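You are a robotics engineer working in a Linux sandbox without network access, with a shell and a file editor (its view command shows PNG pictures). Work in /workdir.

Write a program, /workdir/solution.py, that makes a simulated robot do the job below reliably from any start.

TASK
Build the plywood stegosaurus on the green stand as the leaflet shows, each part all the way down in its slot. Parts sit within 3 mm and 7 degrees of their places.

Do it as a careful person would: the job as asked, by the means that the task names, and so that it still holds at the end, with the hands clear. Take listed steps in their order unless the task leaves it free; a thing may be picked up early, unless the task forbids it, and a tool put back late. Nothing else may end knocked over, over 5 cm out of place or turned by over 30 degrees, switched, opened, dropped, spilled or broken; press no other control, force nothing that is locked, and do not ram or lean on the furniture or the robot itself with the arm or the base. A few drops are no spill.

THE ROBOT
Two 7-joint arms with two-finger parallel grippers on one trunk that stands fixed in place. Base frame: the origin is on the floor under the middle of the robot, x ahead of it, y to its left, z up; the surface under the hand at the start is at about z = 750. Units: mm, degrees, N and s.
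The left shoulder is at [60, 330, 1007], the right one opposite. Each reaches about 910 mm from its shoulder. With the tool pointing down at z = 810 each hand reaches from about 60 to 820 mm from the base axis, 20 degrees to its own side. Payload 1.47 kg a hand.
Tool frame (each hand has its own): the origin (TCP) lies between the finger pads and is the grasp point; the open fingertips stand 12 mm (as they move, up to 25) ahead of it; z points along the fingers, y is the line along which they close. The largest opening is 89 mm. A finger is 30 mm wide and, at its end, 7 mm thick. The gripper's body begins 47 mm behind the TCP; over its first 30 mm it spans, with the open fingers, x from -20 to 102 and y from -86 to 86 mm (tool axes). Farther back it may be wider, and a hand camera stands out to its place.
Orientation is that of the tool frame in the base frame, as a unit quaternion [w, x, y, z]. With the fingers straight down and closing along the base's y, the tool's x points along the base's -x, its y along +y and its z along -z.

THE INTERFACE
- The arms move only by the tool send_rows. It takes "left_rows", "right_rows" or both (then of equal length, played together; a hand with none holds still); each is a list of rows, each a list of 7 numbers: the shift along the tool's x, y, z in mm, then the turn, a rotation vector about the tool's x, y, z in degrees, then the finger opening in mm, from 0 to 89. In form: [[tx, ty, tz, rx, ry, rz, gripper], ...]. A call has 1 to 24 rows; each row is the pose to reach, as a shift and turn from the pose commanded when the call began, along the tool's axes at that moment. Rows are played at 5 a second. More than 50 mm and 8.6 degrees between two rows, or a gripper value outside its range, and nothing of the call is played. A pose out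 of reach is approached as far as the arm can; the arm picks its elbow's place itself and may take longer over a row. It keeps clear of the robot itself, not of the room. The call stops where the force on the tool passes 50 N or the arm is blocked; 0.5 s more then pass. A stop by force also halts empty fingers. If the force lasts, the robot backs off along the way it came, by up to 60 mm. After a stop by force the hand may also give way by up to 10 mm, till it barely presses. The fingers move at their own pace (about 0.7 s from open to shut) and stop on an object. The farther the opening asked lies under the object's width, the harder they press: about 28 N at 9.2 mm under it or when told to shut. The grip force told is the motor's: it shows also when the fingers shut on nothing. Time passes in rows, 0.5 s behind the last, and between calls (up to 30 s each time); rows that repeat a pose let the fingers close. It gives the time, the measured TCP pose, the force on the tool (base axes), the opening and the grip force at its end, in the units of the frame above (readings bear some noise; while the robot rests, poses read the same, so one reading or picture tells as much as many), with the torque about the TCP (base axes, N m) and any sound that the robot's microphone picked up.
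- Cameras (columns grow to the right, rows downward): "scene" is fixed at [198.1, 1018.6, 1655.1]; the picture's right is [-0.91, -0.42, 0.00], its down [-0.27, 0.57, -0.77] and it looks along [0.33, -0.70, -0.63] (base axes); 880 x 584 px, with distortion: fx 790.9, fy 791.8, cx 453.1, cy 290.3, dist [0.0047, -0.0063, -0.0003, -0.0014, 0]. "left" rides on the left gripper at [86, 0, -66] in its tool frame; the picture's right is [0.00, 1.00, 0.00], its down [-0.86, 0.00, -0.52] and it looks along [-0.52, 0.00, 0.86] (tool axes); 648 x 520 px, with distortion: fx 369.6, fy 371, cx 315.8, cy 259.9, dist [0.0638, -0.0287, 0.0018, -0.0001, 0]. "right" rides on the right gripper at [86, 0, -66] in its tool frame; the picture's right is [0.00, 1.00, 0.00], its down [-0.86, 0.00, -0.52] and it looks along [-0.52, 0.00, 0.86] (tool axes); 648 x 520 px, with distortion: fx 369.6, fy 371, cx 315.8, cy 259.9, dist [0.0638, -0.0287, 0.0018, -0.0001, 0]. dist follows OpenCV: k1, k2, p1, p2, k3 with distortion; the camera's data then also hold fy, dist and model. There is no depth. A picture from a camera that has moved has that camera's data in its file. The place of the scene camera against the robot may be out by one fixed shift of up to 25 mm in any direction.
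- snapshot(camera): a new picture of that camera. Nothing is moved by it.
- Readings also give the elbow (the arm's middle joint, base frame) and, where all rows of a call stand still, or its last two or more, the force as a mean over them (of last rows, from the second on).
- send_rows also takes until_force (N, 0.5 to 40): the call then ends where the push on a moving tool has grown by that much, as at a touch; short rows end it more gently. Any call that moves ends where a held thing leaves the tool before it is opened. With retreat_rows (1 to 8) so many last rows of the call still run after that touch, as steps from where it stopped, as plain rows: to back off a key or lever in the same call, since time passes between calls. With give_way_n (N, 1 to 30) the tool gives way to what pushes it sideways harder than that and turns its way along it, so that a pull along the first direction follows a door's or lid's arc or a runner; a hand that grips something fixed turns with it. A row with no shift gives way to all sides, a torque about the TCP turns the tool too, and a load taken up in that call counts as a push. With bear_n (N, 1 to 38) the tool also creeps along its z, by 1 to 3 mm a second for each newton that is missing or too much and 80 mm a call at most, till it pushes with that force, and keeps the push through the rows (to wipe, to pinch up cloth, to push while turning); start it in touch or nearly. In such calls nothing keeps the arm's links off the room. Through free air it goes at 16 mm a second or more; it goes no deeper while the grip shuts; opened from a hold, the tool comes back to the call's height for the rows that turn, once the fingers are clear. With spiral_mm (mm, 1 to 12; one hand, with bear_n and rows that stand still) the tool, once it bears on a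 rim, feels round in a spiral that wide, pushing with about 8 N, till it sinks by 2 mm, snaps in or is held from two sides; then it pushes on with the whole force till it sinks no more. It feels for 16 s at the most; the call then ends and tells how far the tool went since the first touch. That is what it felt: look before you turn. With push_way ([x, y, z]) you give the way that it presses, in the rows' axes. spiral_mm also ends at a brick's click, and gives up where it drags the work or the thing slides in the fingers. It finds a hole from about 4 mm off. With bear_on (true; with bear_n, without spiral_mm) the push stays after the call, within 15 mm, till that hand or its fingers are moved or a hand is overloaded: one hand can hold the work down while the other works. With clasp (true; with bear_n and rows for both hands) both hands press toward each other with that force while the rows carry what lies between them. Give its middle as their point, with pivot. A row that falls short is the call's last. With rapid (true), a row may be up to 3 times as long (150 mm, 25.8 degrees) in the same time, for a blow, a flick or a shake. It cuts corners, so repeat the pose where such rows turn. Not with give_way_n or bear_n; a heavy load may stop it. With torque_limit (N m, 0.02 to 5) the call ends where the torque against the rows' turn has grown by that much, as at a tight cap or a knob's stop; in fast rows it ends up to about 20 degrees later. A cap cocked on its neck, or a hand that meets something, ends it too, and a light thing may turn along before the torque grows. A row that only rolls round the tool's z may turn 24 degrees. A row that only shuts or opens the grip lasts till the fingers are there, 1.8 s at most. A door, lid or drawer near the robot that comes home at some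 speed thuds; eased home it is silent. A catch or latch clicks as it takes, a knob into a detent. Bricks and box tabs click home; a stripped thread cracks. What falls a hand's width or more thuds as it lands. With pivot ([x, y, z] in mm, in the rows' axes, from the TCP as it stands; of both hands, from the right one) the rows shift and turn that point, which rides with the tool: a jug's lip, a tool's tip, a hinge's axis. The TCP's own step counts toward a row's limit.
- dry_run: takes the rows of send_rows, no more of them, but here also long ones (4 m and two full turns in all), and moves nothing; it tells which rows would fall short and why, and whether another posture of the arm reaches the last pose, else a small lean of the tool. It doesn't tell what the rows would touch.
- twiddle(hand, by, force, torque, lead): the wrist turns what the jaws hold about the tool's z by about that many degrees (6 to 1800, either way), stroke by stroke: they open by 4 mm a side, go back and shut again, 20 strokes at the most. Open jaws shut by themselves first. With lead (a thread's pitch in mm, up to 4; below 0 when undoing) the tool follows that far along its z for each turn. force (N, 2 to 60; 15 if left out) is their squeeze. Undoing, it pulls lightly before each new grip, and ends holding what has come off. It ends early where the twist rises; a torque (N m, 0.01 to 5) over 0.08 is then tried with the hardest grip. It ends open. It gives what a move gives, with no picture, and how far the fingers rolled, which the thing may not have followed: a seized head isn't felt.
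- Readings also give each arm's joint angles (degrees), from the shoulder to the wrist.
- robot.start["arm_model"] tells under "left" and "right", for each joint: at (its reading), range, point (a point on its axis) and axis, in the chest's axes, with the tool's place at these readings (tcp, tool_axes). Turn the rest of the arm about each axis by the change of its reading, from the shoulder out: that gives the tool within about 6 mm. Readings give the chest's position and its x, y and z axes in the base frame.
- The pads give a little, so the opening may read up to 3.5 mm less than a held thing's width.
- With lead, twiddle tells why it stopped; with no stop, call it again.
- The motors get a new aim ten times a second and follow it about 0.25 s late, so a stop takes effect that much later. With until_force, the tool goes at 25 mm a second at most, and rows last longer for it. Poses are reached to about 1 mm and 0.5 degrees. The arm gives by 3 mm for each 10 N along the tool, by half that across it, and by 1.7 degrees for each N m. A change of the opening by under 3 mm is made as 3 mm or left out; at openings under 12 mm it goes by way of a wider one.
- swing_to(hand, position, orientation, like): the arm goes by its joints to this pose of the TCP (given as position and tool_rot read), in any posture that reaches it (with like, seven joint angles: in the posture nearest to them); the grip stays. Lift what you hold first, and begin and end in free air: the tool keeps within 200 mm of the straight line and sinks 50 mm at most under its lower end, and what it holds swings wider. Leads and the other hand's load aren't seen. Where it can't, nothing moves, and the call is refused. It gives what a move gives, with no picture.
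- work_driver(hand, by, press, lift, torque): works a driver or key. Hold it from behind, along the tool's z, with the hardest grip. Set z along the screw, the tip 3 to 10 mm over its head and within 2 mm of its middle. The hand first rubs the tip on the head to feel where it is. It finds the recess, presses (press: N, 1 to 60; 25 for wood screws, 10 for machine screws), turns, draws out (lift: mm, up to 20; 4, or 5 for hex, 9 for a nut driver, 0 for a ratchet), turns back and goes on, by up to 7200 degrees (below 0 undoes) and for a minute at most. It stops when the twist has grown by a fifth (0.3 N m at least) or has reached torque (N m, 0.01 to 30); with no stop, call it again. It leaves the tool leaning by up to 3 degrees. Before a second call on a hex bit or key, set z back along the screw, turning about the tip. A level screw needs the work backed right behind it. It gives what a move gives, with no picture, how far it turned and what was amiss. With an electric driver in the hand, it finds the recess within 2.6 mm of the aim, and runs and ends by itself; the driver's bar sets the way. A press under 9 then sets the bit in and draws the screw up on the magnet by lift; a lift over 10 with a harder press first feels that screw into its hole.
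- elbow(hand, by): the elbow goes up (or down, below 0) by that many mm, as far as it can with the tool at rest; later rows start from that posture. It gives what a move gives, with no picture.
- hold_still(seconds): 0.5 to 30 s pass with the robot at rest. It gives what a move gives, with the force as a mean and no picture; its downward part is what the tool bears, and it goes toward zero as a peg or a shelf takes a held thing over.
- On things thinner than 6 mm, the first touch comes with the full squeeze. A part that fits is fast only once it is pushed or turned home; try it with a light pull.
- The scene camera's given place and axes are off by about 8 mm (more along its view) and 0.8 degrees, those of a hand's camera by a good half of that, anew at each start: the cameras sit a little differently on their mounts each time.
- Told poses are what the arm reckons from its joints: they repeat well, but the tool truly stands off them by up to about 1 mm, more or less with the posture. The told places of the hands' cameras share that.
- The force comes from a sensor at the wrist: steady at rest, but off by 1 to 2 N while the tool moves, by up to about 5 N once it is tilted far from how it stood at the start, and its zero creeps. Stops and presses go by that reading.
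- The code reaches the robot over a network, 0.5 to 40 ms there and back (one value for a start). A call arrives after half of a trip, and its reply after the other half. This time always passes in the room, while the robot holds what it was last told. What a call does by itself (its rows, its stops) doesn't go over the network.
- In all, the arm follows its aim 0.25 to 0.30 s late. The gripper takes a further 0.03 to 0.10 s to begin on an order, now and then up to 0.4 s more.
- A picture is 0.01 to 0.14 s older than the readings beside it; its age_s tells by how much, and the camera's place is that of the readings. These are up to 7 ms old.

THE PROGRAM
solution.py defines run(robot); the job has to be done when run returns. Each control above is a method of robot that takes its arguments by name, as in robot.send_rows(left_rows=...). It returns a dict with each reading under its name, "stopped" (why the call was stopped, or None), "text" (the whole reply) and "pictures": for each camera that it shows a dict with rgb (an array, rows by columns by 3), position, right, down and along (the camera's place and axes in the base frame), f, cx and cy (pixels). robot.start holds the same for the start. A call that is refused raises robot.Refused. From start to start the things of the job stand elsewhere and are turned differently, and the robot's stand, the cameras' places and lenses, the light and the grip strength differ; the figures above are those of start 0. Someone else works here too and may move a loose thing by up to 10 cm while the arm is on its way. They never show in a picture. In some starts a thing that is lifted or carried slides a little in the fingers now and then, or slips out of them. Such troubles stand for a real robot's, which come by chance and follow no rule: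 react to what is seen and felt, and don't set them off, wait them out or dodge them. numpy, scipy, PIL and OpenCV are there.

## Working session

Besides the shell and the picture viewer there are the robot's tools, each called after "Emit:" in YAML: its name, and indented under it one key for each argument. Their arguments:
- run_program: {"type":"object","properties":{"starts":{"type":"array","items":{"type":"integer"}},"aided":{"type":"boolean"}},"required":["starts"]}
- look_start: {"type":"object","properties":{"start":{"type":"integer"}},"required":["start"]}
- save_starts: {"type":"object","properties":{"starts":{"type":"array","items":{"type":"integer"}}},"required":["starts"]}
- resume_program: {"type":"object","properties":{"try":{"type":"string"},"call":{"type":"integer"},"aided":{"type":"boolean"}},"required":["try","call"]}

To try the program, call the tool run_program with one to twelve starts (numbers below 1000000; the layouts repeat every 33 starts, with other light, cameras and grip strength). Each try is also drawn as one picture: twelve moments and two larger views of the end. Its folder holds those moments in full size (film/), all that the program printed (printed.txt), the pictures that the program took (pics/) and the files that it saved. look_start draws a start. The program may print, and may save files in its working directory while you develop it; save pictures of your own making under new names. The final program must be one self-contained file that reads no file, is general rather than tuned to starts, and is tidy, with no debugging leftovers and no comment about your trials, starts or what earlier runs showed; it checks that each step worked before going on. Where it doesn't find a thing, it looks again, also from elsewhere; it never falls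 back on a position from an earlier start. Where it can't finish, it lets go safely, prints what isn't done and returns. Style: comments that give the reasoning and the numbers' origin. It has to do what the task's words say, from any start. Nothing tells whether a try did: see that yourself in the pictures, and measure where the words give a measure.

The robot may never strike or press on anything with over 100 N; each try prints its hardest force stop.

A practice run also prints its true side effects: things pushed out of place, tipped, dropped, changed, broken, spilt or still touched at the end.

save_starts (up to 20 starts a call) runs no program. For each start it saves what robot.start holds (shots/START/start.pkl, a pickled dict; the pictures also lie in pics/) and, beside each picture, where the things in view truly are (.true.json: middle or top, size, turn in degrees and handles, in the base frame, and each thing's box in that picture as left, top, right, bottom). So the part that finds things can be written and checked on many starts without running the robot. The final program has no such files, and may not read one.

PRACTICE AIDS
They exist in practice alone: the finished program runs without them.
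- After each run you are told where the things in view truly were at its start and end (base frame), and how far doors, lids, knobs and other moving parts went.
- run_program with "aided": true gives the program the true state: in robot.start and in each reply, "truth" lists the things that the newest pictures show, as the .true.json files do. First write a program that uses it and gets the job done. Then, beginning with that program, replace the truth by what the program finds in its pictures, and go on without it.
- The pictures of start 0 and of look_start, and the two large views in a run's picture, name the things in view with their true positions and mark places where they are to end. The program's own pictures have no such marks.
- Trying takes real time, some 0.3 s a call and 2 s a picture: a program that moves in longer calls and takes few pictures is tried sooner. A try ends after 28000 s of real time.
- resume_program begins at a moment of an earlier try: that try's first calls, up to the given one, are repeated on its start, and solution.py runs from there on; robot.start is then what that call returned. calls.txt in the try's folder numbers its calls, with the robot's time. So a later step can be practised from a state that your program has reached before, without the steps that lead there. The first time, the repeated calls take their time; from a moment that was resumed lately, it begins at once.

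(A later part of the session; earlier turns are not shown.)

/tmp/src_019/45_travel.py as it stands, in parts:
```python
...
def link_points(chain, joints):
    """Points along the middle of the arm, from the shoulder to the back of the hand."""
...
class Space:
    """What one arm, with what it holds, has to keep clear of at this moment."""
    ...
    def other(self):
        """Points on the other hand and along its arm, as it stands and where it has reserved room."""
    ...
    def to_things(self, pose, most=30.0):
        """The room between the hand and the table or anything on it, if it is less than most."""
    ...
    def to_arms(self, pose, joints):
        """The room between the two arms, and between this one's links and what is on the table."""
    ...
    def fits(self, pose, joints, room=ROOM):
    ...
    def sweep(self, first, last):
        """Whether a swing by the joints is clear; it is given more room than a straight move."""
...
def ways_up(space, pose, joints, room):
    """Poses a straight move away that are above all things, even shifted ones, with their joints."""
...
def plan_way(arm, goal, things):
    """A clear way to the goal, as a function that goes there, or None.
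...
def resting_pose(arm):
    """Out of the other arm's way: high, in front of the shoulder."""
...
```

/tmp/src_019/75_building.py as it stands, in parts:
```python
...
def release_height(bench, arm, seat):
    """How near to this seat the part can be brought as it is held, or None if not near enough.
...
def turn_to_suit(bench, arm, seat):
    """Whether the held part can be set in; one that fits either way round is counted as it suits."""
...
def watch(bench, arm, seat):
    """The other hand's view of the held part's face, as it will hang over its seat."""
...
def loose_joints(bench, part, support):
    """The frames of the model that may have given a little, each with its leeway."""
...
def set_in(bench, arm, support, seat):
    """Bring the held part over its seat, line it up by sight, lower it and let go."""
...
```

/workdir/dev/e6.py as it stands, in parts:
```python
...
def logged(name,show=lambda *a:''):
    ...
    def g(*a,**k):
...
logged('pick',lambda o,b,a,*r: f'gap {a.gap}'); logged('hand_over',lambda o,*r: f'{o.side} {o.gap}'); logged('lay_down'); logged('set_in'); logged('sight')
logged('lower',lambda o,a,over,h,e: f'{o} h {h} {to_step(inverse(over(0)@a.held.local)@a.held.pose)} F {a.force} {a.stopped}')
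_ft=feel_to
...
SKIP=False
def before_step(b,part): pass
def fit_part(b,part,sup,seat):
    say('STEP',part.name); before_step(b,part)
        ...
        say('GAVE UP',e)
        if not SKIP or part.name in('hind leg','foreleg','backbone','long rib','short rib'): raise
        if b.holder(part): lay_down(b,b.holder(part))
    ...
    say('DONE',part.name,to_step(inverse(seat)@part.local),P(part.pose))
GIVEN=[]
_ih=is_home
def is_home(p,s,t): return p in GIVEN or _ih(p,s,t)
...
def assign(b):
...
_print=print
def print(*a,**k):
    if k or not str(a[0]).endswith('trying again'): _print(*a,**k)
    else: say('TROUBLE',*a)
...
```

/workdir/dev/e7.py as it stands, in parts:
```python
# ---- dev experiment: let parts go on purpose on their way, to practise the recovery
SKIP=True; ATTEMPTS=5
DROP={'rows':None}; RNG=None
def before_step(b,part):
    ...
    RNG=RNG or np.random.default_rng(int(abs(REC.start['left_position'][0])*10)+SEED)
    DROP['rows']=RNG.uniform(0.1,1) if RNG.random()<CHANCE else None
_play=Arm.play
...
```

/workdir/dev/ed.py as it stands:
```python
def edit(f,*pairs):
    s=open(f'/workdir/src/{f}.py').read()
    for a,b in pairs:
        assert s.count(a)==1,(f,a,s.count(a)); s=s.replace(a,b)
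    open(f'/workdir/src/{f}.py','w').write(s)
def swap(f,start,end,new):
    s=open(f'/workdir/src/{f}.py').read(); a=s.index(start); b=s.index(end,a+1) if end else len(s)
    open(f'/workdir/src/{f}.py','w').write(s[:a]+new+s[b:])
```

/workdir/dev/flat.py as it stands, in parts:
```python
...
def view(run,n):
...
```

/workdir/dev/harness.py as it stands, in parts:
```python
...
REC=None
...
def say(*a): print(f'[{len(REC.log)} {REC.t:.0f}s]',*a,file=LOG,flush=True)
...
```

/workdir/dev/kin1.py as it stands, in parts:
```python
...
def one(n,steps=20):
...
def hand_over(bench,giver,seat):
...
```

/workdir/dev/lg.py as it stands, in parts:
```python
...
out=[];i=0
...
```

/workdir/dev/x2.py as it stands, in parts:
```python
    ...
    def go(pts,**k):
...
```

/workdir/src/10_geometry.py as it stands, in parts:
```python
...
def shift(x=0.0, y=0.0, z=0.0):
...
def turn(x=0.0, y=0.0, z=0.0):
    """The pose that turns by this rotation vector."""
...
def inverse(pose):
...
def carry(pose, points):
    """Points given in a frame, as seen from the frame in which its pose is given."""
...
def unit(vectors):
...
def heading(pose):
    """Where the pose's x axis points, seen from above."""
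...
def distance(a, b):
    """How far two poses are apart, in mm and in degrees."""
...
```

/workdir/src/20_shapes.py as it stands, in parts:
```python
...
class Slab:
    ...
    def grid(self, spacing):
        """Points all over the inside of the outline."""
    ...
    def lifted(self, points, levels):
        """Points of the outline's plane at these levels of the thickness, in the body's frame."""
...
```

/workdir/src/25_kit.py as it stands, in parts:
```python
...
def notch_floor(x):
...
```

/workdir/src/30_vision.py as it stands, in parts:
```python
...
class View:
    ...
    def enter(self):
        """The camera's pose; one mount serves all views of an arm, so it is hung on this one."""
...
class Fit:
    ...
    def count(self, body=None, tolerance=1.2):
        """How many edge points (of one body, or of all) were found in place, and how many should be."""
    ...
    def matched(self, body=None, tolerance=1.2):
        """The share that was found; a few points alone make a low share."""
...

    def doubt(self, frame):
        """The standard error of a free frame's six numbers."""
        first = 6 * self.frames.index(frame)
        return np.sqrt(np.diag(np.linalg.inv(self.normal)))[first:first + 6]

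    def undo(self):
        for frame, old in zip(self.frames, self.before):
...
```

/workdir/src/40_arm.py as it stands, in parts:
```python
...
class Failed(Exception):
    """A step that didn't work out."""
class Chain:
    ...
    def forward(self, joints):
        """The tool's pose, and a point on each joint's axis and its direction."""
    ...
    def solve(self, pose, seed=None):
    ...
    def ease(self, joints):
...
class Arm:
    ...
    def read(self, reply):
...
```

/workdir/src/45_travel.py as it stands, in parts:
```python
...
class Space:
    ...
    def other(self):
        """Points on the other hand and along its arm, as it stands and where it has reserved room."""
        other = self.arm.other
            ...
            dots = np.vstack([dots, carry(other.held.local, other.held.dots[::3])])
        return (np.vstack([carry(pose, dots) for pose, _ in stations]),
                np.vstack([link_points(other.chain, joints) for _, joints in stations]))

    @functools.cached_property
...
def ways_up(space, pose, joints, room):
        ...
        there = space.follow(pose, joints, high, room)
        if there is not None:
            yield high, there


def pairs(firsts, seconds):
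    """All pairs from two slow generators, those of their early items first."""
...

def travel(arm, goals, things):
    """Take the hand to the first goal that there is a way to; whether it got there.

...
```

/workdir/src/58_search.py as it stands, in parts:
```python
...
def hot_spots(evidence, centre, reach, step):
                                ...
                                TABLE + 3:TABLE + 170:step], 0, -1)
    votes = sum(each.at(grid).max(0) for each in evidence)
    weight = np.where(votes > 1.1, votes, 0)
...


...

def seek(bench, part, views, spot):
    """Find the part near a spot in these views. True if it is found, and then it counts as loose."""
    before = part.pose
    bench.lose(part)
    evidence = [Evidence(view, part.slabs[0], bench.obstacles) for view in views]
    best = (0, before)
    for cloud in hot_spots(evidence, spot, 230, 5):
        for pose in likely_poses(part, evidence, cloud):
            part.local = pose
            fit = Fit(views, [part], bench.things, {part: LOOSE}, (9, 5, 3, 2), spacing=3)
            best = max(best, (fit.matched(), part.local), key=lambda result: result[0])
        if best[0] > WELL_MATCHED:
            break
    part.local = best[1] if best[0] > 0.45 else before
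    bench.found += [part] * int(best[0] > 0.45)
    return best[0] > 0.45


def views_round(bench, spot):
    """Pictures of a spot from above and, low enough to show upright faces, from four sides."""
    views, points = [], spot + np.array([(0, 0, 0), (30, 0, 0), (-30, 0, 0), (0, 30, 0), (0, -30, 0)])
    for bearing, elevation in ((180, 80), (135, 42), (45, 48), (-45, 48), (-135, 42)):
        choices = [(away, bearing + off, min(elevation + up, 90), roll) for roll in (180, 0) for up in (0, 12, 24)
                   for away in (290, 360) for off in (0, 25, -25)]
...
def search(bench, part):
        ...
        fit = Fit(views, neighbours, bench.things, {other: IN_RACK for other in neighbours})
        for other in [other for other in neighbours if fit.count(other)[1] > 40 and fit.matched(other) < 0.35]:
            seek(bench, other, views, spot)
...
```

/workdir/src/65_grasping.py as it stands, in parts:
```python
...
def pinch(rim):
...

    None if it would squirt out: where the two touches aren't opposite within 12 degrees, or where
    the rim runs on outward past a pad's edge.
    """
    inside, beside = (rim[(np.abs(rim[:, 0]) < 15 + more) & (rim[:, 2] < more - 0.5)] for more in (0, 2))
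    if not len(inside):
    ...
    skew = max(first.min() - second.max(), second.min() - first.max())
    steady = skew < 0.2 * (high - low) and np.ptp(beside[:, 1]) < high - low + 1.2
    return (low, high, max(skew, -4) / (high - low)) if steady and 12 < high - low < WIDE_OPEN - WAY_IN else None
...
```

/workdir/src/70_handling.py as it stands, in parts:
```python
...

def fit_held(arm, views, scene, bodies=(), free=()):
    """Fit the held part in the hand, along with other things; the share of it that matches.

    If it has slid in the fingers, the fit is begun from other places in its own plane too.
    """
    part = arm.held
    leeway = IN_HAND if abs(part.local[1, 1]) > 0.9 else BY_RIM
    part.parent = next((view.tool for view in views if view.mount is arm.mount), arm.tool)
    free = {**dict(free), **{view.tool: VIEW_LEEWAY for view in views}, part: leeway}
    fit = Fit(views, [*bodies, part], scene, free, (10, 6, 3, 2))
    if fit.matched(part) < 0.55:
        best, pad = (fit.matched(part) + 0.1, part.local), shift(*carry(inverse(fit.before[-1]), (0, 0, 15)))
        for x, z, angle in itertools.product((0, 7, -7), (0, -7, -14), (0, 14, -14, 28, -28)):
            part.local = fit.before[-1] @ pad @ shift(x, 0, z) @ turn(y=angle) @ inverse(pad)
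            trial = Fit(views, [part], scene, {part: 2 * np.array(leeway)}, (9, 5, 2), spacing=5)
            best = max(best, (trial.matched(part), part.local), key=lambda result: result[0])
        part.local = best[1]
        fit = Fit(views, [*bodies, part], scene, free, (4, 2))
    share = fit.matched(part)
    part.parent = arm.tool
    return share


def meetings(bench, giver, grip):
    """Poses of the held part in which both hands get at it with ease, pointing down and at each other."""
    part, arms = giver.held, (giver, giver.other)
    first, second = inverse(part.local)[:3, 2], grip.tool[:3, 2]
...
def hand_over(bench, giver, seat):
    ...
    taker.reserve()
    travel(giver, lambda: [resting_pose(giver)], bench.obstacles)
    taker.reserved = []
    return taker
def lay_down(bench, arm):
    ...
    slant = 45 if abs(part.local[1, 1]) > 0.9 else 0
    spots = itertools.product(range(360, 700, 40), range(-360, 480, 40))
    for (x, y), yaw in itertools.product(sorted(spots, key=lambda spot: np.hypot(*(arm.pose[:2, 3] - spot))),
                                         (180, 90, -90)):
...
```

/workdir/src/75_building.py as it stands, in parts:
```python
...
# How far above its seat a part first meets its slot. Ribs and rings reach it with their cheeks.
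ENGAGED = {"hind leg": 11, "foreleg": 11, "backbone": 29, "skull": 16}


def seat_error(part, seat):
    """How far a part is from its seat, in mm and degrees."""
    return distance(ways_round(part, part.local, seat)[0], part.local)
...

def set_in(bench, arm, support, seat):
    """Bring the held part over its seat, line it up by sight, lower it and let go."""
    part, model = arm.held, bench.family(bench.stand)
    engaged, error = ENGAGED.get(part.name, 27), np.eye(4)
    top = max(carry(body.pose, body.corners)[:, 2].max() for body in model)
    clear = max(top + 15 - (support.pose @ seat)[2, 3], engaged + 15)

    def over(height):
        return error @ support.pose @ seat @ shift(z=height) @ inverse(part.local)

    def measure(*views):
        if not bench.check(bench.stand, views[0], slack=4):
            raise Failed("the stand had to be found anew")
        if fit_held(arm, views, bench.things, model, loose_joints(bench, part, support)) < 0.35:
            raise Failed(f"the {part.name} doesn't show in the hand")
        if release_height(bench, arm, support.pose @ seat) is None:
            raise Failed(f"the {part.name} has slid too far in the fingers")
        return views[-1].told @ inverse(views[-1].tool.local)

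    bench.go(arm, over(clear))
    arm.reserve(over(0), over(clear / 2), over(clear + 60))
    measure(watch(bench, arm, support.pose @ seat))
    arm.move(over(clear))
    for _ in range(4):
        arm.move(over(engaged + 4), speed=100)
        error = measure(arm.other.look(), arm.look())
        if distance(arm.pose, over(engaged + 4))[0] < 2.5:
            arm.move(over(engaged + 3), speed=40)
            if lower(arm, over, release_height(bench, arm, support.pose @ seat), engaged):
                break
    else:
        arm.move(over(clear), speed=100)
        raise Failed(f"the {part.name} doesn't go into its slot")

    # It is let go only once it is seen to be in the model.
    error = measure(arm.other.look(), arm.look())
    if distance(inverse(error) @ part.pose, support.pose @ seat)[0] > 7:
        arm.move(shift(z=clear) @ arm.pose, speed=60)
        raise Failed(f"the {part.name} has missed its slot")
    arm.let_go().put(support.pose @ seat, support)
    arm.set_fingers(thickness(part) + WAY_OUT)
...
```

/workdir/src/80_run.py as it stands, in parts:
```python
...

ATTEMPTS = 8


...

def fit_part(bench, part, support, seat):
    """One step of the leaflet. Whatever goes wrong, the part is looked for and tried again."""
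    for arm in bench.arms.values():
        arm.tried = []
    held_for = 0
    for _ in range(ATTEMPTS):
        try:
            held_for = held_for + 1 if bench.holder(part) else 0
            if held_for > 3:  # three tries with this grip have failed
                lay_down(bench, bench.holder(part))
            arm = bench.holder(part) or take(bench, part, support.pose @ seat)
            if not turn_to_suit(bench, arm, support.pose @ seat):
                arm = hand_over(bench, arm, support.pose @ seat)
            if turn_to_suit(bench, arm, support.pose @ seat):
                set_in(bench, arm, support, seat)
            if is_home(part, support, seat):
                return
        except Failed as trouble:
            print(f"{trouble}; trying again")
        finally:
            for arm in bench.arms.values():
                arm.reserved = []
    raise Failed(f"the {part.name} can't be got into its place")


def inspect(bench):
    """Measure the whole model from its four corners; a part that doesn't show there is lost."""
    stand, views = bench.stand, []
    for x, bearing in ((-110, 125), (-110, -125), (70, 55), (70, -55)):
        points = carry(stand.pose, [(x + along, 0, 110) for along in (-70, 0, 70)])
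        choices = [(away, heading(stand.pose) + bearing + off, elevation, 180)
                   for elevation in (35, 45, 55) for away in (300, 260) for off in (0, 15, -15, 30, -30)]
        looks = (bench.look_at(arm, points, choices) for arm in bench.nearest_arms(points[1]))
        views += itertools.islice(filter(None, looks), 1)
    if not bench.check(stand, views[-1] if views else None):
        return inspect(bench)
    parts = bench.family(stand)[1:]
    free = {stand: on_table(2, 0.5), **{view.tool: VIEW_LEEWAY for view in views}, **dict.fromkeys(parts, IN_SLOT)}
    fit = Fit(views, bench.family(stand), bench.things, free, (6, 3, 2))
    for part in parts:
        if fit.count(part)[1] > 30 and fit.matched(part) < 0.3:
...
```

```bash
cd /workdir && cp -r src /tmp/src_before_peck && cat > /tmp/e.py <<'E'
exec(open('/workdir/dev/ed.py').read())
# --- vision: one verdict for "should show, but doesn't"
edit('30_vision',('''    def doubt(self, frame):
        """The standard error of a free frame's six numbers."""
        first = 6 * self.frames.index(frame)
        return np.sqrt(np.diag(np.linalg.inv(self.normal)))[first:first + 6]

''','''    def lacks(self, body):
        """Whether a body isn't there, though enough of it would be in view to tell."""
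        return self.count(body)[1] > 30 and self.matched(body) < 0.33

'''))
# --- search
swap('58_search','def seek(','def views_round','''def seek(bench, part, views, spot):
    """Find the part near a spot in these views. True if it is found, and then it counts as loose.

    Parts are much alike, so a pose counts only where a view shows something that isn't yet known.
    """
    best, slab = (0, part.pose), part.slabs[0]
    bench.lose(part)
    evidence = [Evidence(view, slab, bench.obstacles) for view in views]
    for cloud in hot_spots(evidence, spot, 230, 5):
        for pose in likely_poses(part, evidence, cloud):
            part.local = pose
            share = Fit(views, [part], bench.things, {part: LOOSE}, (9, 5, 3, 2), spacing=3).matched()
            face = carry(part.pose, slab.lifted(slab.grid(3), [0]))
            if share > max(best[0], 0.45) and any(each.at(face).max(0).mean() > 0.33 for each in evidence):
                best = share, part.local
        if best[0] > 0.6:
            break
    part.local = best[1]
    bench.found += [part] * bool(best[0])
    return bool(best[0])


''')
edit('58_search',('votes = sum(each.at(grid).max(0) for each in evidence)','votes = sum((each.at(grid).max(0) for each in evidence), np.zeros(grid.shape[:3]))'),
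 ('for other in [other for other in neighbours if fit.count(other)[1] > 40 and fit.matched(other) < 0.35]:','for other in list(filter(fit.lacks, neighbours)):'))
# --- rim grips
edit('65_grasping',('''    None if it would squirt out: where the two touches aren't opposite within 12 degrees, or where
    the rim runs on outward past a pad's edge.
''','''    None if it would squirt out: where the two touches aren't opposite within 12 degrees, or where
    the rim runs on outward past a pad's edge by more than that.
'''),('for more in (0, 2))','for more in (0, 3))'),('high - low + 1.2','high - low + 0.65'))
# --- held part
swap('70_handling','def fit_held(','def meetings(','''def fit_held(arm, views, scene, bodies=(), free=()):
    """Fit the held part in the hand, along with other things; whether it is there.

    If it has slid in the fingers, the fit is begun from other places in its own plane too. Views
    that see it edge on tell too little of that, and may only refine what is known.
    """
    part, eyes = arm.held, np.array([view.enter()[:3, 3] for view in views])
    faced = np.abs(unit(eyes - part.middle) @ part.pose[:3, 1]).max() > 0.25
    leeway = np.array(IN_HAND if abs(part.local[1, 1]) > 0.9 else BY_RIM) / (1 if faced else 3)
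    part.parent = next((view.tool for view in views if view.mount is arm.mount), arm.tool)
    free = {**dict(free), **{view.tool: VIEW_LEEWAY for view in views}, part: leeway}
    fit = Fit(views, [*bodies, part], scene, free, (10, 6, 3, 2))
    if faced and fit.count(part)[1] > 30 and fit.matched(part) < 0.5:
        best, pad = (fit.matched(part) + 0.15, part.local), shift(*carry(inverse(fit.before[-1]), (0, 0, 15)))
        for x, z, angle in itertools.product((0, 7, -7), (0, -7, -14), (0, 14, -14, 28, -28)):
            part.local = fit.before[-1] @ pad @ shift(x, 0, z) @ turn(y=angle) @ inverse(pad)
            trial = Fit(views, [part], scene, {part: 2 * leeway}, (9, 5, 2), spacing=5)
            best = max(best, (trial.matched(part), part.local), key=lambda result: result[0])
        part.local = best[1]
        fit = Fit(views, [*bodies, part], scene, free, (4, 2))
    there = not fit.lacks(part)
    part.parent = arm.tool
    return there


''')
edit('70_handling',('''    spots = itertools.product(range(360, 700, 40), range(-360, 480, 40))
''','''    side = np.sign(arm.chain.shoulder[1])
    spots = itertools.product(range(400, 700, 40), side * np.arange(-120, 440, 40))
'''))
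# --- setting in
swap('75_building','def set_in(',None,'''def set_in(bench, arm, support, seat):
    """Bring the held part over its seat, line it up by sight, lower it and let go."""
    part, model = arm.held, bench.family(bench.stand)
    engaged, error = ENGAGED.get(part.name, 27), np.eye(4)
    top = max(carry(body.pose, body.corners)[:, 2].max() for body in model)
    clear = max(top + 15 - (support.pose @ seat)[2, 3], engaged + 15)

    def tool_for(pose):
        """Where to send the tool to have the part in this pose against its seat."""
        return error @ support.pose @ seat @ pose @ inverse(part.local)

    def over(height):
        return tool_for(shift(z=height))

    def measure(*views):
        if not bench.check(bench.stand, views[0], slack=4):
            raise Failed("the stand had to be found anew")
        if not fit_held(arm, views, bench.things, model, loose_joints(bench, part, support)):
            raise Failed(f"the {part.name} doesn't show in the hand")
        if release_height(bench, arm, support.pose @ seat) is None:
            raise Failed(f"the {part.name} has slid too far in the fingers")
        return views[-1].told @ inverse(views[-1].tool.local)

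    bench.go(arm, over(clear))
    arm.reserve(over(0), over(clear / 2), over(clear + 60))
    measure(watch(bench, arm, support.pose @ seat))
    arm.move(over(clear))
    arm.move(over(engaged + 4), speed=100)
    for force in PECKS:
        error = measure(arm.other.look(), arm.look())
        if distance(arm.pose, over(engaged + 4))[0] < 2.5:
            stages = spine_stages(model, seat) if part.name == "backbone" else [(shift(z=engaged + 3), shift(z=6))]
            if (all(peck(arm, tool_for(start), tool_for(end), force) for start, end in stages)
                    and push_home(arm, over(release_height(bench, arm, support.pose @ seat)))):
                break
        arm.move(over(engaged + 4), speed=20)
    else:
        arm.move(over(clear), speed=100)
        raise Failed(f"the {part.name} doesn't go into its slot")

    # It is let go only once it is seen to be in the model.
    error = measure(arm.other.look(), arm.look())
    if distance(inverse(error) @ part.pose, support.pose @ seat)[0] > 7:
        arm.move(shift(z=engaged) @ arm.pose, speed=20)
        arm.move(over(clear), speed=100)
        raise Failed(f"the {part.name} has missed its slot")
    arm.let_go().put(support.pose @ seat, support)
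    arm.set_fingers(thickness(part) + WAY_OUT)
    arm.move(shift(z=45) @ arm.pose, speed=80)
    views = [arm.other.look(), arm.look()]
    free = {**loose_joints(bench, part, support), **{view.tool: VIEW_LEEWAY for view in views}, part: JUST_SET}
    if Fit(views, model + [part], bench.things, free, (10, 6, 3, 2)).matched(part) < 0.35:
        bench.lose(part)
        raise Failed(f"the {part.name} isn't in its slot")


def spine_stages(model, seat):
    """The backbone's way down, as pairs of poses against its seat.

    A leg can lean by 3 degrees in its holes, which puts its notch 5 mm off. So the backbone goes
    tail first onto the hind leg, takes that along to reach the foreleg, and then rights them both.
    """
    def onto(name, x, depth, tilt):
        floor = next(carry(body.local, (0, 0, HALF_OUTLINES[name][-1][1])) for body in model if body.name == name)
        mouth = np.interp(x, SPINE[:, 0], SPINE[:, 2])
        return (shift(carry(inverse(seat), floor)[0], 0, notch_floor(x) - depth) @ turn(y=-tilt)
                @ shift(-x, 0, -mouth))

    return [(onto("hind leg", -LEGS_AT, -17, 3), onto("hind leg", -LEGS_AT, 5.5, 3)),
            (onto("foreleg", LEGS_AT, -3.3, 3), onto("foreleg", LEGS_AT, 5.5, 0)),
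            (shift(z=9.5), shift(z=6))]


def peck(arm, start, end, force):
    """Ease the tool from start to end; where the part lands on a rim, try a little beside.

    The touch is light and the way back slow, as a part that jams would lift the model with it.
    """
    for x, y in DITHERS:
        aside = shift(*(arm.held.pose[:3, :3] @ (x, y, 0)))
        arm.move(aside @ start, speed=20)
        arm.move(aside @ end, speed=8, until_force=force)
        if distance(arm.pose, aside @ end)[0] < 1.2:
            return True
        arm.move(aside @ start, speed=15)
    return False


def push_home(arm, goal):
    """Go straight down, from where the slot has led the part, to the goal's height; whether it did."""
    for force in (5, 8, 12):
        arm.move(shift(z=goal[2, 3] - arm.pose[2, 3]) @ arm.pose, speed=12, until_force=force)
        if arm.pose[2, 3] < goal[2, 3] + 1.2:
            break
    return arm.pose[2, 3] < goal[2, 3] + 3
''')
edit('75_building',('''"skull": 16}
''','''"skull": 16}
# A slot takes a part that is about 1 mm off, and the hand comes to rest within about half of that.
DITHERS = ((0, 0), (0, 0.8), (0, -0.8), (0.9, 0), (-0.9, 0))
PECKS = (3.5, 3.5, 5, 7)  # N, round by round; in motion the force reads up to 2 N wrong
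'''))
# --- travel
edit('45_travel',('''        return (np.vstack([carry(pose, dots) for pose, _ in stations]),
                np.vstack([link_points(other.chain, joints) for _, joints in stations]))
''','''        column = other.chain.shoulder + list(itertools.product((-35, 35), (-35, 35), (30, -60, -150)))
        return (np.vstack([carry(pose, dots) for pose, _ in stations]),
                np.vstack([column] + [link_points(other.chain, joints) for _, joints in stations]))
'''),('''"""Points on the other hand and along its arm, as it stands and where it has reserved room."""''',
'''"""Points on the other hand, and along its column and arm; also where it has reserved room."""'''),
('''        if there is not None:
            yield high, there
''','''        if there is not None:
            yield high, there
    if joints is not None and needed < 60:
        yield pose, joints
'''))
swap('45_travel','def travel(',None,'''def wriggle_out(arm, things):
    """Get an arm out of a posture that no planned way leads from; whether it has moved.

    The robot may know a way up that is out of bounds here. Then any clear swing will do that
    brings the joints nearer to where they are at rest.
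    """
    space, rest = Space(arm, things), arm.chain.solve(resting_pose(arm))
    room = min(ROOM, space.to_things(arm.pose) - 1.5)
    lifts = (shift(z=height) @ arm.pose for height in np.arange(15, CROSSING + 40 - arm.pose[2, 3], 15))
    arm.move(*itertools.takewhile(lambda pose: space.fits(pose, arm.joints, room), lifts), speed=100)
    shares = np.random.default_rng().uniform(-0.2, 1, (60, 7))
    for joints in arm.joints + shares * (rest - arm.joints):
        if arm.chain.ease(joints) > JOINT_MARGIN and space.sweep(arm.joints, joints):
            if arm.swing(arm.chain.forward(joints)[0], joints):
                return True
    return False


def go_to_rest(arm, things):
    for _ in range(3):
        way = plan_way(arm, resting_pose(arm), things)
        if way and way():
            return True
        if not wriggle_out(arm, things):
            break
    return False


def travel(arm, goals, things):
    """Take the hand to the first goal that there is a way to; whether it got there.

    goals is a function, as the choice changes once an arm has gone to rest to make room.
    An arm that has reserved room is at work and stays.
    """
    for resting in (None, arm.other, arm, arm.other):
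        if resting and (resting.reserved or not go_to_rest(resting, things)):
            continue
        ways = (plan_way(arm, goal, things) for goal in itertools.islice(goals(), 5))
        if any(way() for way in itertools.islice(filter(None, ways), 1)):
            return True
    return False
''')
E
python3 /tmp/e.py && grep -n "doubt" src/* ; sed -n '/^class View/,/^class Edges/p' src/30_vision* | grep -n "def enter" -A8
```

```text
21:    def enter(self):
22-        """The camera's pose; one mount serves all views of an arm, so it is hung on this one."""
23-        self.mount.parent = self.tool
24-        return self.mount.pose
25-
26-    @functools.cached_property
27-    def tones(self):
28-        """The picture as brightness and hues; the offset keeps the grain of dark places down."""
29-        return cv2.blur(np.log(self.rgb.astype(np.float32) + 8) @ TONES.astype(np.float32), (3, 3))
```

```bash
cd /workdir && cat > /tmp/e.py <<'E'
exec(open('/workdir/dev/ed.py').read())
edit('45_travel',('''        if any(way() for way in itertools.islice(filter(None, ways), 1)):
            return True
''','''        way = next(filter(None, ways), None)
        if way and (way() or arm.stopped):
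            return not arm.stopped
'''),('default_rng().uniform','default_rng(0).uniform'))
edit('70_handling',('''    travel(giver, lambda: [resting_pose(giver)], bench.obstacles)
''','''    go_to_rest(giver, bench.obstacles)
'''))
edit('80_run',('ATTEMPTS = 8\n','ROUNDS, ATTEMPTS = 5, 4\n'))
swap('80_run','def fit_part(',None,'''def fit_part(bench, part, support, seat):
    """One step of the leaflet. Whatever goes wrong, the part is looked for and tried again."""
    for _ in range(ATTEMPTS):
        try:
            arm = bench.holder(part) or take(bench, part, support.pose @ seat)
            if not turn_to_suit(bench, arm, support.pose @ seat):
                arm = hand_over(bench, arm, support.pose @ seat)
            if turn_to_suit(bench, arm, support.pose @ seat):
                set_in(bench, arm, support, seat)
            if is_home(part, support, seat):
                return
        except Failed as trouble:
            print(f"{trouble}; trying again")
        finally:
            for arm in bench.arms.values():
                arm.reserved = []
    raise Failed(f"the {part.name} hasn't gone into its place")


def inspect(bench):
    """Measure the whole model from its four corners; a part that doesn't show there is lost."""
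    stand, views = bench.stand, []
    for x, bearing in ((-110, 125), (-110, -125), (70, 55), (70, -55)):
        points = carry(stand.pose, [(x + along, 0, 110) for along in (-70, 0, 70)])
        choices = [(away, heading(stand.pose) + bearing + off, elevation, 180)
                   for elevation in (35, 45, 55) for away in (300, 260) for off in (0, 15, -15, 30, -30)]
        looks = (bench.look_at(arm, points, choices) for arm in bench.nearest_arms(points[1]))
        views += itertools.islice(filter(None, looks), 1)
    if not bench.check(stand, views[-1] if views else None):
        raise Failed("the stand had to be found anew")
    parts = bench.family(stand)[1:]
    free = {stand: on_table(2, 0.5), **{view.tool: VIEW_LEEWAY for view in views}, **dict.fromkeys(parts, IN_SLOT)}
    for part in list(filter(Fit(views, bench.family(stand), bench.things, free, (6, 3, 2)).lacks, parts)):
        bench.lose(part)


@contextlib.contextmanager
def reported(robot):
    """Tell of a trouble and go on."""
    try:
        yield
    except (Failed, robot.Refused) as trouble:
        print(trouble)


def empty_hands(robot, bench):
    for arm in bench.arms.values():
        with reported(robot):
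            if arm.held:
                lay_down(bench, arm)


def build(robot, bench, steps):
    """Go through the steps in their order and inspect the result, till it is right or rounds run out."""
    for _ in range(ROUNDS):
        with reported(robot):
            for step in steps:
                if not is_home(*step):
                    fit_part(bench, *step)
        empty_hands(robot, bench)
        with reported(robot):
            inspect(bench)
            if all(is_home(*step) for step in steps):
                return


def run(robot):
    bench = Bench(robot)
    steps = assign(bench)
    with reported(robot):
        prepare(bench)
        build(robot, bench, steps)
    for arm in bench.arms.values():
        with reported(robot):
            go_to_rest(arm, bench.obstacles)
    missing = [part.name for part, support, seat in steps if not is_home(part, support, seat)]
    print(f"Not in place: {', '.join(missing)}" if missing else "The stegosaurus is built.")
''')
edit('75_building',('''    arm.let_go().put(support.pose @ seat, support)
''','''    arm.let_go().put(support.pose @ seat, support)
    arm.tried, arm.other.tried = [], []
'''))
s=open('/workdir/dev/e6.py').read()
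a=s.index("logged('lower'"); b=s.index('\n',a)
s=s[:a]+'''_pk=peck
def peck(a,s,e,f):
    n=len(REC.log); o=_pk(a,s,e,f); L=[l for l in REC.log[n:] if l[1].get('until_force')]
    if len(L)>1 or not o: say('  PECK',a.held.name,o,f,['%.1f'%(l[2][a.side+'_position'][2]-e[2,3]) for l in L])
    return o
_ph=push_home
def push_home(a,g):
    n=len(REC.log); o=_ph(a,g); say('  home' if o else '  NOTHOME',len(REC.log)-n,a.pose[:3,3]-g[:3,3],a.force); return o
_ss=spine_stages
def spine_stages(m,s):
    o=_ss(m,s); say('  legs off %.1f %.1f'%(o[0][1][0,3],o[1][1][0,3])); return o
logged('wriggle_out',lambda o,a,t: f'{o} {a.side} {a.joints}')'''+s[b:]
s=s.replace("if not SKIP or part.name","TRIES[part]=TRIES.get(part,0)+1\n        if not SKIP or TRIES[part]<2 or part.name").replace("GIVEN=[]","GIVEN=[]; TRIES={}")
s=s.replace("if k or not str(a[0]).endswith('trying again'): _print(*a,**k)","if k or not (isinstance(a[0],Exception) or str(a[0]).endswith('trying again')): _print(*a,**k)")
open('/workdir/dev/e6.py','w').write(s)
s=open('/workdir/dev/e7.py').read().replace('; ATTEMPTS=5','').replace("    DROP['rows']=RNG.uniform(0.1,1) if RNG.random()<CHANCE else None","    DROP['rows']=RNG.uniform(0.1,1) if RNG.random()<CHANCE and part not in TRIES else None"); open('/workdir/dev/e7.py','w').write(s)
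E
python3 /tmp/e.py && dev/build.sh dev/harness.py dev/dump.py dev/e6.py && cat dev/kin2.py | cut -c1-200 && cat dev/lg.py | cut -c1-200
```

```text
2529 solution.py
"""each part laid flat on the table (random place and turn) before its step"""
exec(open('/workdir/dev/kin1.py').read().replace("if __name__=='__main__'","if 0"))
rng=np.random.default_rng(int(sys.argv[2])); ATTEMPTS=2
_fp=fit_part
def fit_part(b,part,sup,seat):
    b.lose(part)
    dots=np.vstack([carry(t.pose,t.dots) for t in b.obstacles])
    for k in range(500):
        c=(part.corners.min(0)+part.corners.max(0))/2
        part.local=shift(rng.uniform(380,720),rng.uniform(-100,400) if 'plate' not in part.name and part.name!='skull' else rng.uniform(-300,100),TABLE+thickness(part)/2)@turn(z=rng.uniform(0,360))@tu
        if cdist(carry(part.pose,part.dots[::5]),dots[::3]).min()>25: break
    t=time.time(); t1=r.t; print(part.name,part.middle)
    try: _fp(b,part,sup,seat)
    except Failed as e:
        print('   GAVE UP')
        for a in b.arms.values(): a.held=None
        b.lose(part); part.put(sup.pose@seat,sup)
    print('      cpu %.0f sim %.0f'%(time.time()-t,r.t-t1))
one(int(sys.argv[1]),int(sys.argv[3]) if len(sys.argv)>3 else 20)
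import sys,glob,re
f=glob.glob(f'/workdir/runs/{int(sys.argv[1]):03d}_start{sys.argv[2]}/log.txt')[0]
a,b=(int(sys.argv[3]),int(sys.argv[4])) if len(sys.argv)>4 else (0,10**9)
brief=len(sys.argv)>5 or len(sys.argv)==3
L=[l.rstrip() for l in open(f)]
out=[];i=0
key=lambda l:(re.match(r'\[(\d+) ',l).group(1),l.split()[3]) if ' fit ' in l and l.startswith('[') else None
while i<len(L):
    j=i
    while key(L[i]) and j+1<len(L) and key(L[j+1])==key(L[i]): j+=1
    m=re.match(r'\[(\d+) ',L[i]); n=int(m.group(1)) if m else a
    if a<=n<=b:
        if key(L[i]):
            if not brief:
                if j-i>2:
                    best=max(L[i:j+1],key=lambda l:float(l.split(' m ')[1].split()[0]))
                    out+=[L[i],f'      .. {j-i+1} fits, best '+best.split('fit',1)[1],L[j]] if 'fit_held' in L[i] else [f'[{n}]  .. {j-i+1} fits, best '+best.split('fit',1)[1]]
                else: out+=L[i:j+1]
        elif not brief or re.search('DONE|DROP|INSPECT|FAILED|GAVE|search|first_grip|hand_over|lay_down|lower False|feel_to|Error|File',L[i]): out.append(L[i])
    i=j+1
print('\n'.join(re.sub(' +',' ',l)[:170] for l in out))
```

```bash
cd /workdir && export OMP_NUM_THREADS=1 && (timeout 500 python3 dev/kin1.py 3 17 > /tmp/a.txt 2>&1 & timeout 500 python3 dev/kin2.py 5 1 > /tmp/b.txt 2>&1; wait); tail -12 /tmp/a.txt | cut -c1-200; tail -70 /tmp/b.txt | cut -c1-170
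```

```text
    set_in(bench, arm, support, seat)
    ~~~~~~^^^^^^^^^^^^^^^^^^^^^^^^^^^
  File "/workdir/src/75_building.py", line 85, in set_in
    measure(watch(bench, arm, support.pose @ seat))
    ~~~~~~~^^^^^^^^^^^^^^^^^^^^^^^^^^^^^^^^^^^^^^^^
  File "/workdir/src/75_building.py", line 77, in measure
    if not fit_held(arm, views, bench.things, model, loose_joints(bench, part, support)):
           ~~~~~~~~^^^^^^^^^^^^^^^^^^^^^^^^^^^^^^^^^^^^^^^^^^^^^^^^^^^^^^^^^^^^^^^^^^^^^
  File "/workdir/src/70_handling.py", line 115, in fit_held
    part, eyes = arm.held, np.array([view.enter()[:3, 3] for view in views])
                                     ^^^^^^^^^^
AttributeError: 'View' object has no attribute 'enter'
hind leg [626.43 170.61 752.5 ]
Traceback (most recent call last):
  File "/workdir/dev/kin2.py", line 19, in <module>
    one(int(sys.argv[1]),int(sys.argv[3]) if len(sys.argv)>3 else 20)
    ~~~^^^^^^^^^^^^^^^^^^^^^^^^^^^^^^^^^^^^^^^^^^^^^^^^^^^^^^^^^^^^^^
  File "<string>", line 16, in one
  File "/workdir/dev/kin2.py", line 13, in fit_part
    try: _fp(b,part,sup,seat)
         ~~~^^^^^^^^^^^^^^^^^
  File "/workdir/src/80_run.py", line 44, in fit_part
    arm = hand_over(bench, arm, support.pose @ seat)
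  File "<string>", line 29, in hand_over
  File "/workdir/src/70_handling.py", line 179, in hand_over
    fit_held(giver, [giver.look()], bench.things)
    ~~~~~~~~^^^^^^^^^^^^^^^^^^^^^^^^^^^^^^^^^^^^^
  File "/workdir/src/70_handling.py", line 115, in fit_held
    part, eyes = arm.held, np.array([view.enter()[:3, 3] for view in views])
                                     ^^^^^^^^^^
AttributeError: 'View' object has no attribute 'enter'
```

```bash
cd /workdir && cut -c1-210 dev/kin1.py
```

```text
exec(open('/workdir/dev/kin.py').read())
import traceback
def recheck(*a): pass
def search(bench,part):
    if part not in bench.found: bench.found.append(part)
def one(n,steps=20):
    global TRUTH,out,built,b,r
    TRUTH=truth(n); r=Kin(n); b=Bench(r); out=[]; t0=time.time(); built=[]
    r.thick=lambda h: WIDTH[h]
    b.parts[-1].local=TRUTH['plate rack']@shift(-10,-80,8)
    try:
        prepare(b)
        for kind,on,seat in leaflet_steps()[:steps]:
            sup=b.stand if on is None else built[on]
            part=[p for p in b.parts if p.name==kind and p not in built][0]
            fit_part(b,part,sup,seat); built.append(part)
        inspect(b); withdraw(b)
    except Failed as e: out.append(f'FAILED {len(built)} {e} '+' '.join(f'{f.name}:{f.lineno}' for f in traceback.extract_tb(e.__traceback__)[1:]))
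    print(n,out,r.calls,r.pics,'%.0fs sim, %.0fs cpu'%(r.t,time.time()-t0),flush=True)
WIDTH={}; VERB=os.environ.get('V')
_pick=pick
def pick(bench,arm,part,grip,lean):
    WIDTH[arm.side]=grip.width; WIDTH[arm.other.side]=thickness(part)
    if VERB: print('  pick',part.name,arm.side,grip.tips[:3,3],grip.tips[:3,2],grip.tips[:3,0],'w %.0f'%grip.width,'lean',lean,'t %.0f'%r.t)
    if lean>2: out.append(f'{part.name} lean {lean}')
    _pick(bench,arm,part,grip,lean)
_ho=hand_over
def hand_over(bench,giver,seat):
    out.append('HO '+giver.held.name); return _ho(bench,giver,seat)
if __name__=='__main__':
    for n in map(int,sys.argv[1:]): one(n)
```

```bash
cd /workdir && cut -c1-200 dev/kin.py | grep -n "View\|Fit\|class\|def " | head -40
```

```text
4:class Kin:
5:    class Refused(Exception): pass
6:    def __init__(s,n):
11:    def reply(s):
17:    def send_rows(s,left_rows=None,right_rows=None,**k):
28:    def swing_to(s,hand,position,orientation,like):
30:    def hold_still(s,seconds): s.t+=seconds+.5; return s.reply()
31:    def snapshot(s,camera): s.pics+=1; return {'pictures':{camera:None}}
32:class View:
33:    def __init__(s,p,told,mount): s.told,s.tool,s.mount=told,Body('tool',local=told),mount
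34:class Fit:
35:    def __init__(s,views,*a,**k): s.ok=all(v is not None for v in views) and len(views)>0; s.frames=[]
36:    def matched(s,*a,**k): return 0.9*s.ok
37:    def count(s,*a,**k): return 90*s.ok,100*s.ok
38:    def doubt(s,f): return np.full(6,.2)
39:    def undo(s): pass
40:def colour_maps(v): return None
41:def truth(n):
45:def locate(body,*a):
49:def locate_leaflet(holder,views,things): return Body('leaflet',leaflet_slabs(20),local=holder.pose@shift(0,55))
```

```bash
cd /workdir && export OMP_NUM_THREADS=1 && sed -i '33a\    def enter(s): return s.tool.local@s.mount.local' dev/kin.py && sed -i 's/    def doubt(s,f).*/    def lacks(s,b): return False/' dev/kin.py && sed -i 's/inspect(b); withdraw(b)/inspect(b); [go_to_rest(a,b.obstacles) for a in b.arms.values()]/' dev/kin1.py && (timeout 500 python3 dev/kin1.py 3 17 > /tmp/a.txt 2>&1 & V=1 timeout 500 python3 dev/kin2.py 5 1 > /tmp/b.txt 2>&1; wait); tail -12 /tmp/a.txt | cut -c1-200; tail -70 /tmp/b.txt | grep -v "cpu" | sed 's/  */ /g' | cut -c1-130
```

```text
3 [] 742 199 1163s sim, 21s cpu
17 [] 744 199 1157s sim, 22s cpu
hind leg [626.43 170.61 752.5 ]
 pick hind leg left [-0. 2.2 65. ] [0. 1. 0.] [-0. -0. 1.] w 60 lean 0 t 203
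foreleg [434.62 384.96 752.5 ]
 pick foreleg left [-0. -2.2 54. ] [ 0. -1. 0.] [-0. -0. -1.] w 48 lean 0 t 273
backbone [535.02 193.26 752.5 ]
 pick backbone left [-17. 2.2 52.56] [0. 1. 0.] [-1. 0. -0.] w 31 lean 0 t 344
long rib [643.39 295.57 752.5 ]
 pick long rib left [ 0. 2.2 46.4] [0. 1. 0.] [-0. -0. 1.] w 60 lean 0 t 420
plain rib [552.06 292.54 752.5 ]
 pick plain rib left [ 0. -2.2 39. ] [ 0. -1. 0.] [0. 0. 1.] w 56 lean 0 t 497
plain rib [641.38 162.81 752.5 ]
 pick plain rib left [ 0. -2.2 39. ] [ 0. -1. 0.] [-0. -0. -1.] w 56 lean 0 t 567
short rib [422.32 266.8 752.5 ]
 pick short rib left [-3.87 -5.3 23.3 ] [-0.43 0.87 -0.25] [0.75 0.5 0.43] w 66 lean 0 t 641
the short rib can't be handed over as it is held; trying again
 pick short rib left [20.5 0. 36.4] [-0.64 0. -0.77] [ 0.77 0. -0.64] w 5 lean 0 t 666
short rib [458.85 320.61 752.5 ]
 pick short rib left [ 0. -2.2 30. ] [ 0. -1. 0.] [-0. -0. -1.] w 52 lean 0 t 708
wide ring [448.41 394.11 752.5 ]
 pick wide ring left [ 0.9 2.2 19.65] [0. 1. 0.] [-1. 0. -0.] w 39 lean 0 t 779
wide ring [598.11 90.49 752.5 ]
 pick wide ring left [ 0.9 -2.2 19.65] [ 0. -1. 0.] [-1. 0. 0.] w 39 lean 0 t 855
narrow ring [477.06 274.11 752.5 ]
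 pick narrow ring left [-6.51 2.2 10.38] [0. 1. 0.] [-0.87 0. -0.5 ] w 35 lean 0 t 929
spikes [451.16 352.5 752.5 ]
 pick spikes left [ 0. 2.2 -4.8] [0. 1. 0.] [-0. -0. 1.] w 23 lean 0 t 1002
spikes [585.93 303.02 752.5 ]
 pick spikes left [ 5.75 -2.2 29.65] [ 0. -1. 0.] [ 0.26 -0. -0.97] w 49 lean 0 t 1079
the right hand didn't get through; trying again
the right hand didn't get through; trying again
 GAVE UP
large plate [585.75 44.51 752.5 ]
 pick large plate left [-2. -2.2 26. ] [ 0. -1. 0.] [-1. 0. 0.] w 52 lean 0 t 1127
large plate [ 395.64 -230.07 752.5 ]
 pick large plate right [-2. -2.2 26. ] [ 0. -1. 0.] [-1. 0. 0.] w 52 lean 0 t 1194
small plate [650.83 -31.36 752.5 ]
 pick small plate right [ 1. 2.2 21. ] [0. 1. 0.] [-1. 0. -0.] w 42 lean 0 t 1265
the right hand gets no view of the small plate's slot; trying again
the right hand gets no view of the small plate's slot; trying again
 GAVE UP
small plate [ 699.18 -290.95 752.5 ]
 pick small plate right [ 1. 2.2 21. ] [0. 1. 0.] [-1. 0. -0.] w 42 lean 0 t 1319
small plate [ 469.88 -184.67 752.5 ]
 pick small plate right [-1.32 2.2 17.42] [0. 1. 0.] [-0.71 -0. 0.71] w 40 lean 0 t 1394
small plate [ 386.74 -267.26 752.5 ]
 pick small plate right [-2.92 -2.2 19.02] [ 0. -1. 0.] [ 0.71 -0. -0.71] w 40 lean 0 t 1463
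skull [ 424.94 -145.31 757.95]
 pick skull right [-12. -7.65 12. ] [ 0. -1. 0.] [-1. 0. 0.] w 24 lean 0 t 1541
```

```bash
cd /workdir && export OMP_NUM_THREADS=1 && cat > /tmp/k.py <<'E'
import sys
src=open('/workdir/dev/kin2.py').read().replace("one(int(sys","""
_tr=travel
def travel(arm,goals,things):
    n=r.calls; o=_tr(arm,goals,things)
    if not o:
        print('NOWAY',arm.side,r.calls-n,'pos',arm.pose[:3,3],arm.joints,'other',arm.other.pose[:3,3],arm.other.joints,len(arm.other.reserved),arm.stopped)
        sp=Space(arm,things); print('  here',sp.to_things(arm.pose),sp.to_arms(arm.pose,arm.joints),arm.chain.ease(arm.joints),'ups',len(list(ways_up(sp,arm.pose,arm.joints,10))))
        for g in itertools.islice(goals(),2):
            j=arm.chain.solve(g); print('  goal',g[:3,3],j,sp.to_things(g),j is not None and sp.to_arms(g,j),len(list(ways_up(sp,g,j,10))))
    return o
_wr=wriggle_out
def wriggle_out(a,t):
    j=a.joints; o=_wr(a,t); print('WRIGGLE',a.side,o,j,a.joints,a.pose[:3,3]); return o
one(int(sys""")
exec(src)
E
timeout 500 python3 /tmp/k.py 5 1 16 2>&1 | grep -v cpu | sed 's/  */ /g' | cut -c1-230 | tail -32
```

```text
foreleg [434.62 384.96 752.5 ]
backbone [535.02 193.26 752.5 ]
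long rib [643.39 295.57 752.5 ]
plain rib [552.06 292.54 752.5 ]
plain rib [641.38 162.81 752.5 ]
short rib [422.32 266.8 752.5 ]
the short rib can't be handed over as it is held; trying again
short rib [458.85 320.61 752.5 ]
wide ring [448.41 394.11 752.5 ]
wide ring [598.11 90.49 752.5 ]
narrow ring [477.06 274.11 752.5 ]
spikes [451.16 352.5 752.5 ]
spikes [585.93 303.02 752.5 ]
NOWAY right 1 pos [ 350. -379.62 1040. ] [ -9.66 -36.64 0. 137.2 -0.01 79.44 -9.67] other [ 350. 379.38 1040. ] [ -9.68 -36.62 0. 137.19 0.01 79.43 -9.68] 0 None
 here 30.0 50.0 43.79927453520301 ups 7
 goal [450.49 243.34 956.69] [ 61. 39. 0. 67.45 -19.35 64.96 68.3 ] 30.0 6.400385303426773 1
the right hand didn't get through; trying again
NOWAY right 0 pos [ 350. -379.62 1040. ] [ -9.66 -36.64 0. 137.2 -0.01 79.44 -9.67] other [ 350. 379.38 1040. ] [ -9.68 -36.62 0. 137.19 0.01 79.43 -9.68] 0 None
 here 30.0 50.0 43.79927453520301 ups 7
 goal [450.49 243.34 956.69] [ 61. 39. 0. 67.45 -19.35 64.96 68.3 ] 30.0 6.400385303426696 1
the right hand didn't get through; trying again
 GAVE UP
large plate [585.75 44.51 752.5 ]
large plate [ 395.64 -230.07 752.5 ]
small plate [650.83 -31.36 752.5 ]
NOWAY right 0 pos [ 350. -379.61 1040. ] [ -9.67 -36.64 0. 137.2 -0.01 79.44 -9.67] other [461.11 -42.21 970.39] [ 48.7 27.87 0. 77.99 -13.14 89.36 140.24] 4 None
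 here 30.0 50.0 43.79903357249373 ups 7
the right hand gets no view of the small plate's slot; trying again
NOWAY right 0 pos [ 350. -379.61 1040. ] [ -9.67 -36.64 0. 137.2 -0.01 79.44 -9.67] other [461.11 -42.21 970.39] [ 48.7 27.87 0. 77.99 -13.14 89.36 140.24] 4 None
 here 30.0 50.0 43.79903357249373 ups 7
the right hand gets no view of the small plate's slot; trying again
 GAVE UP
```

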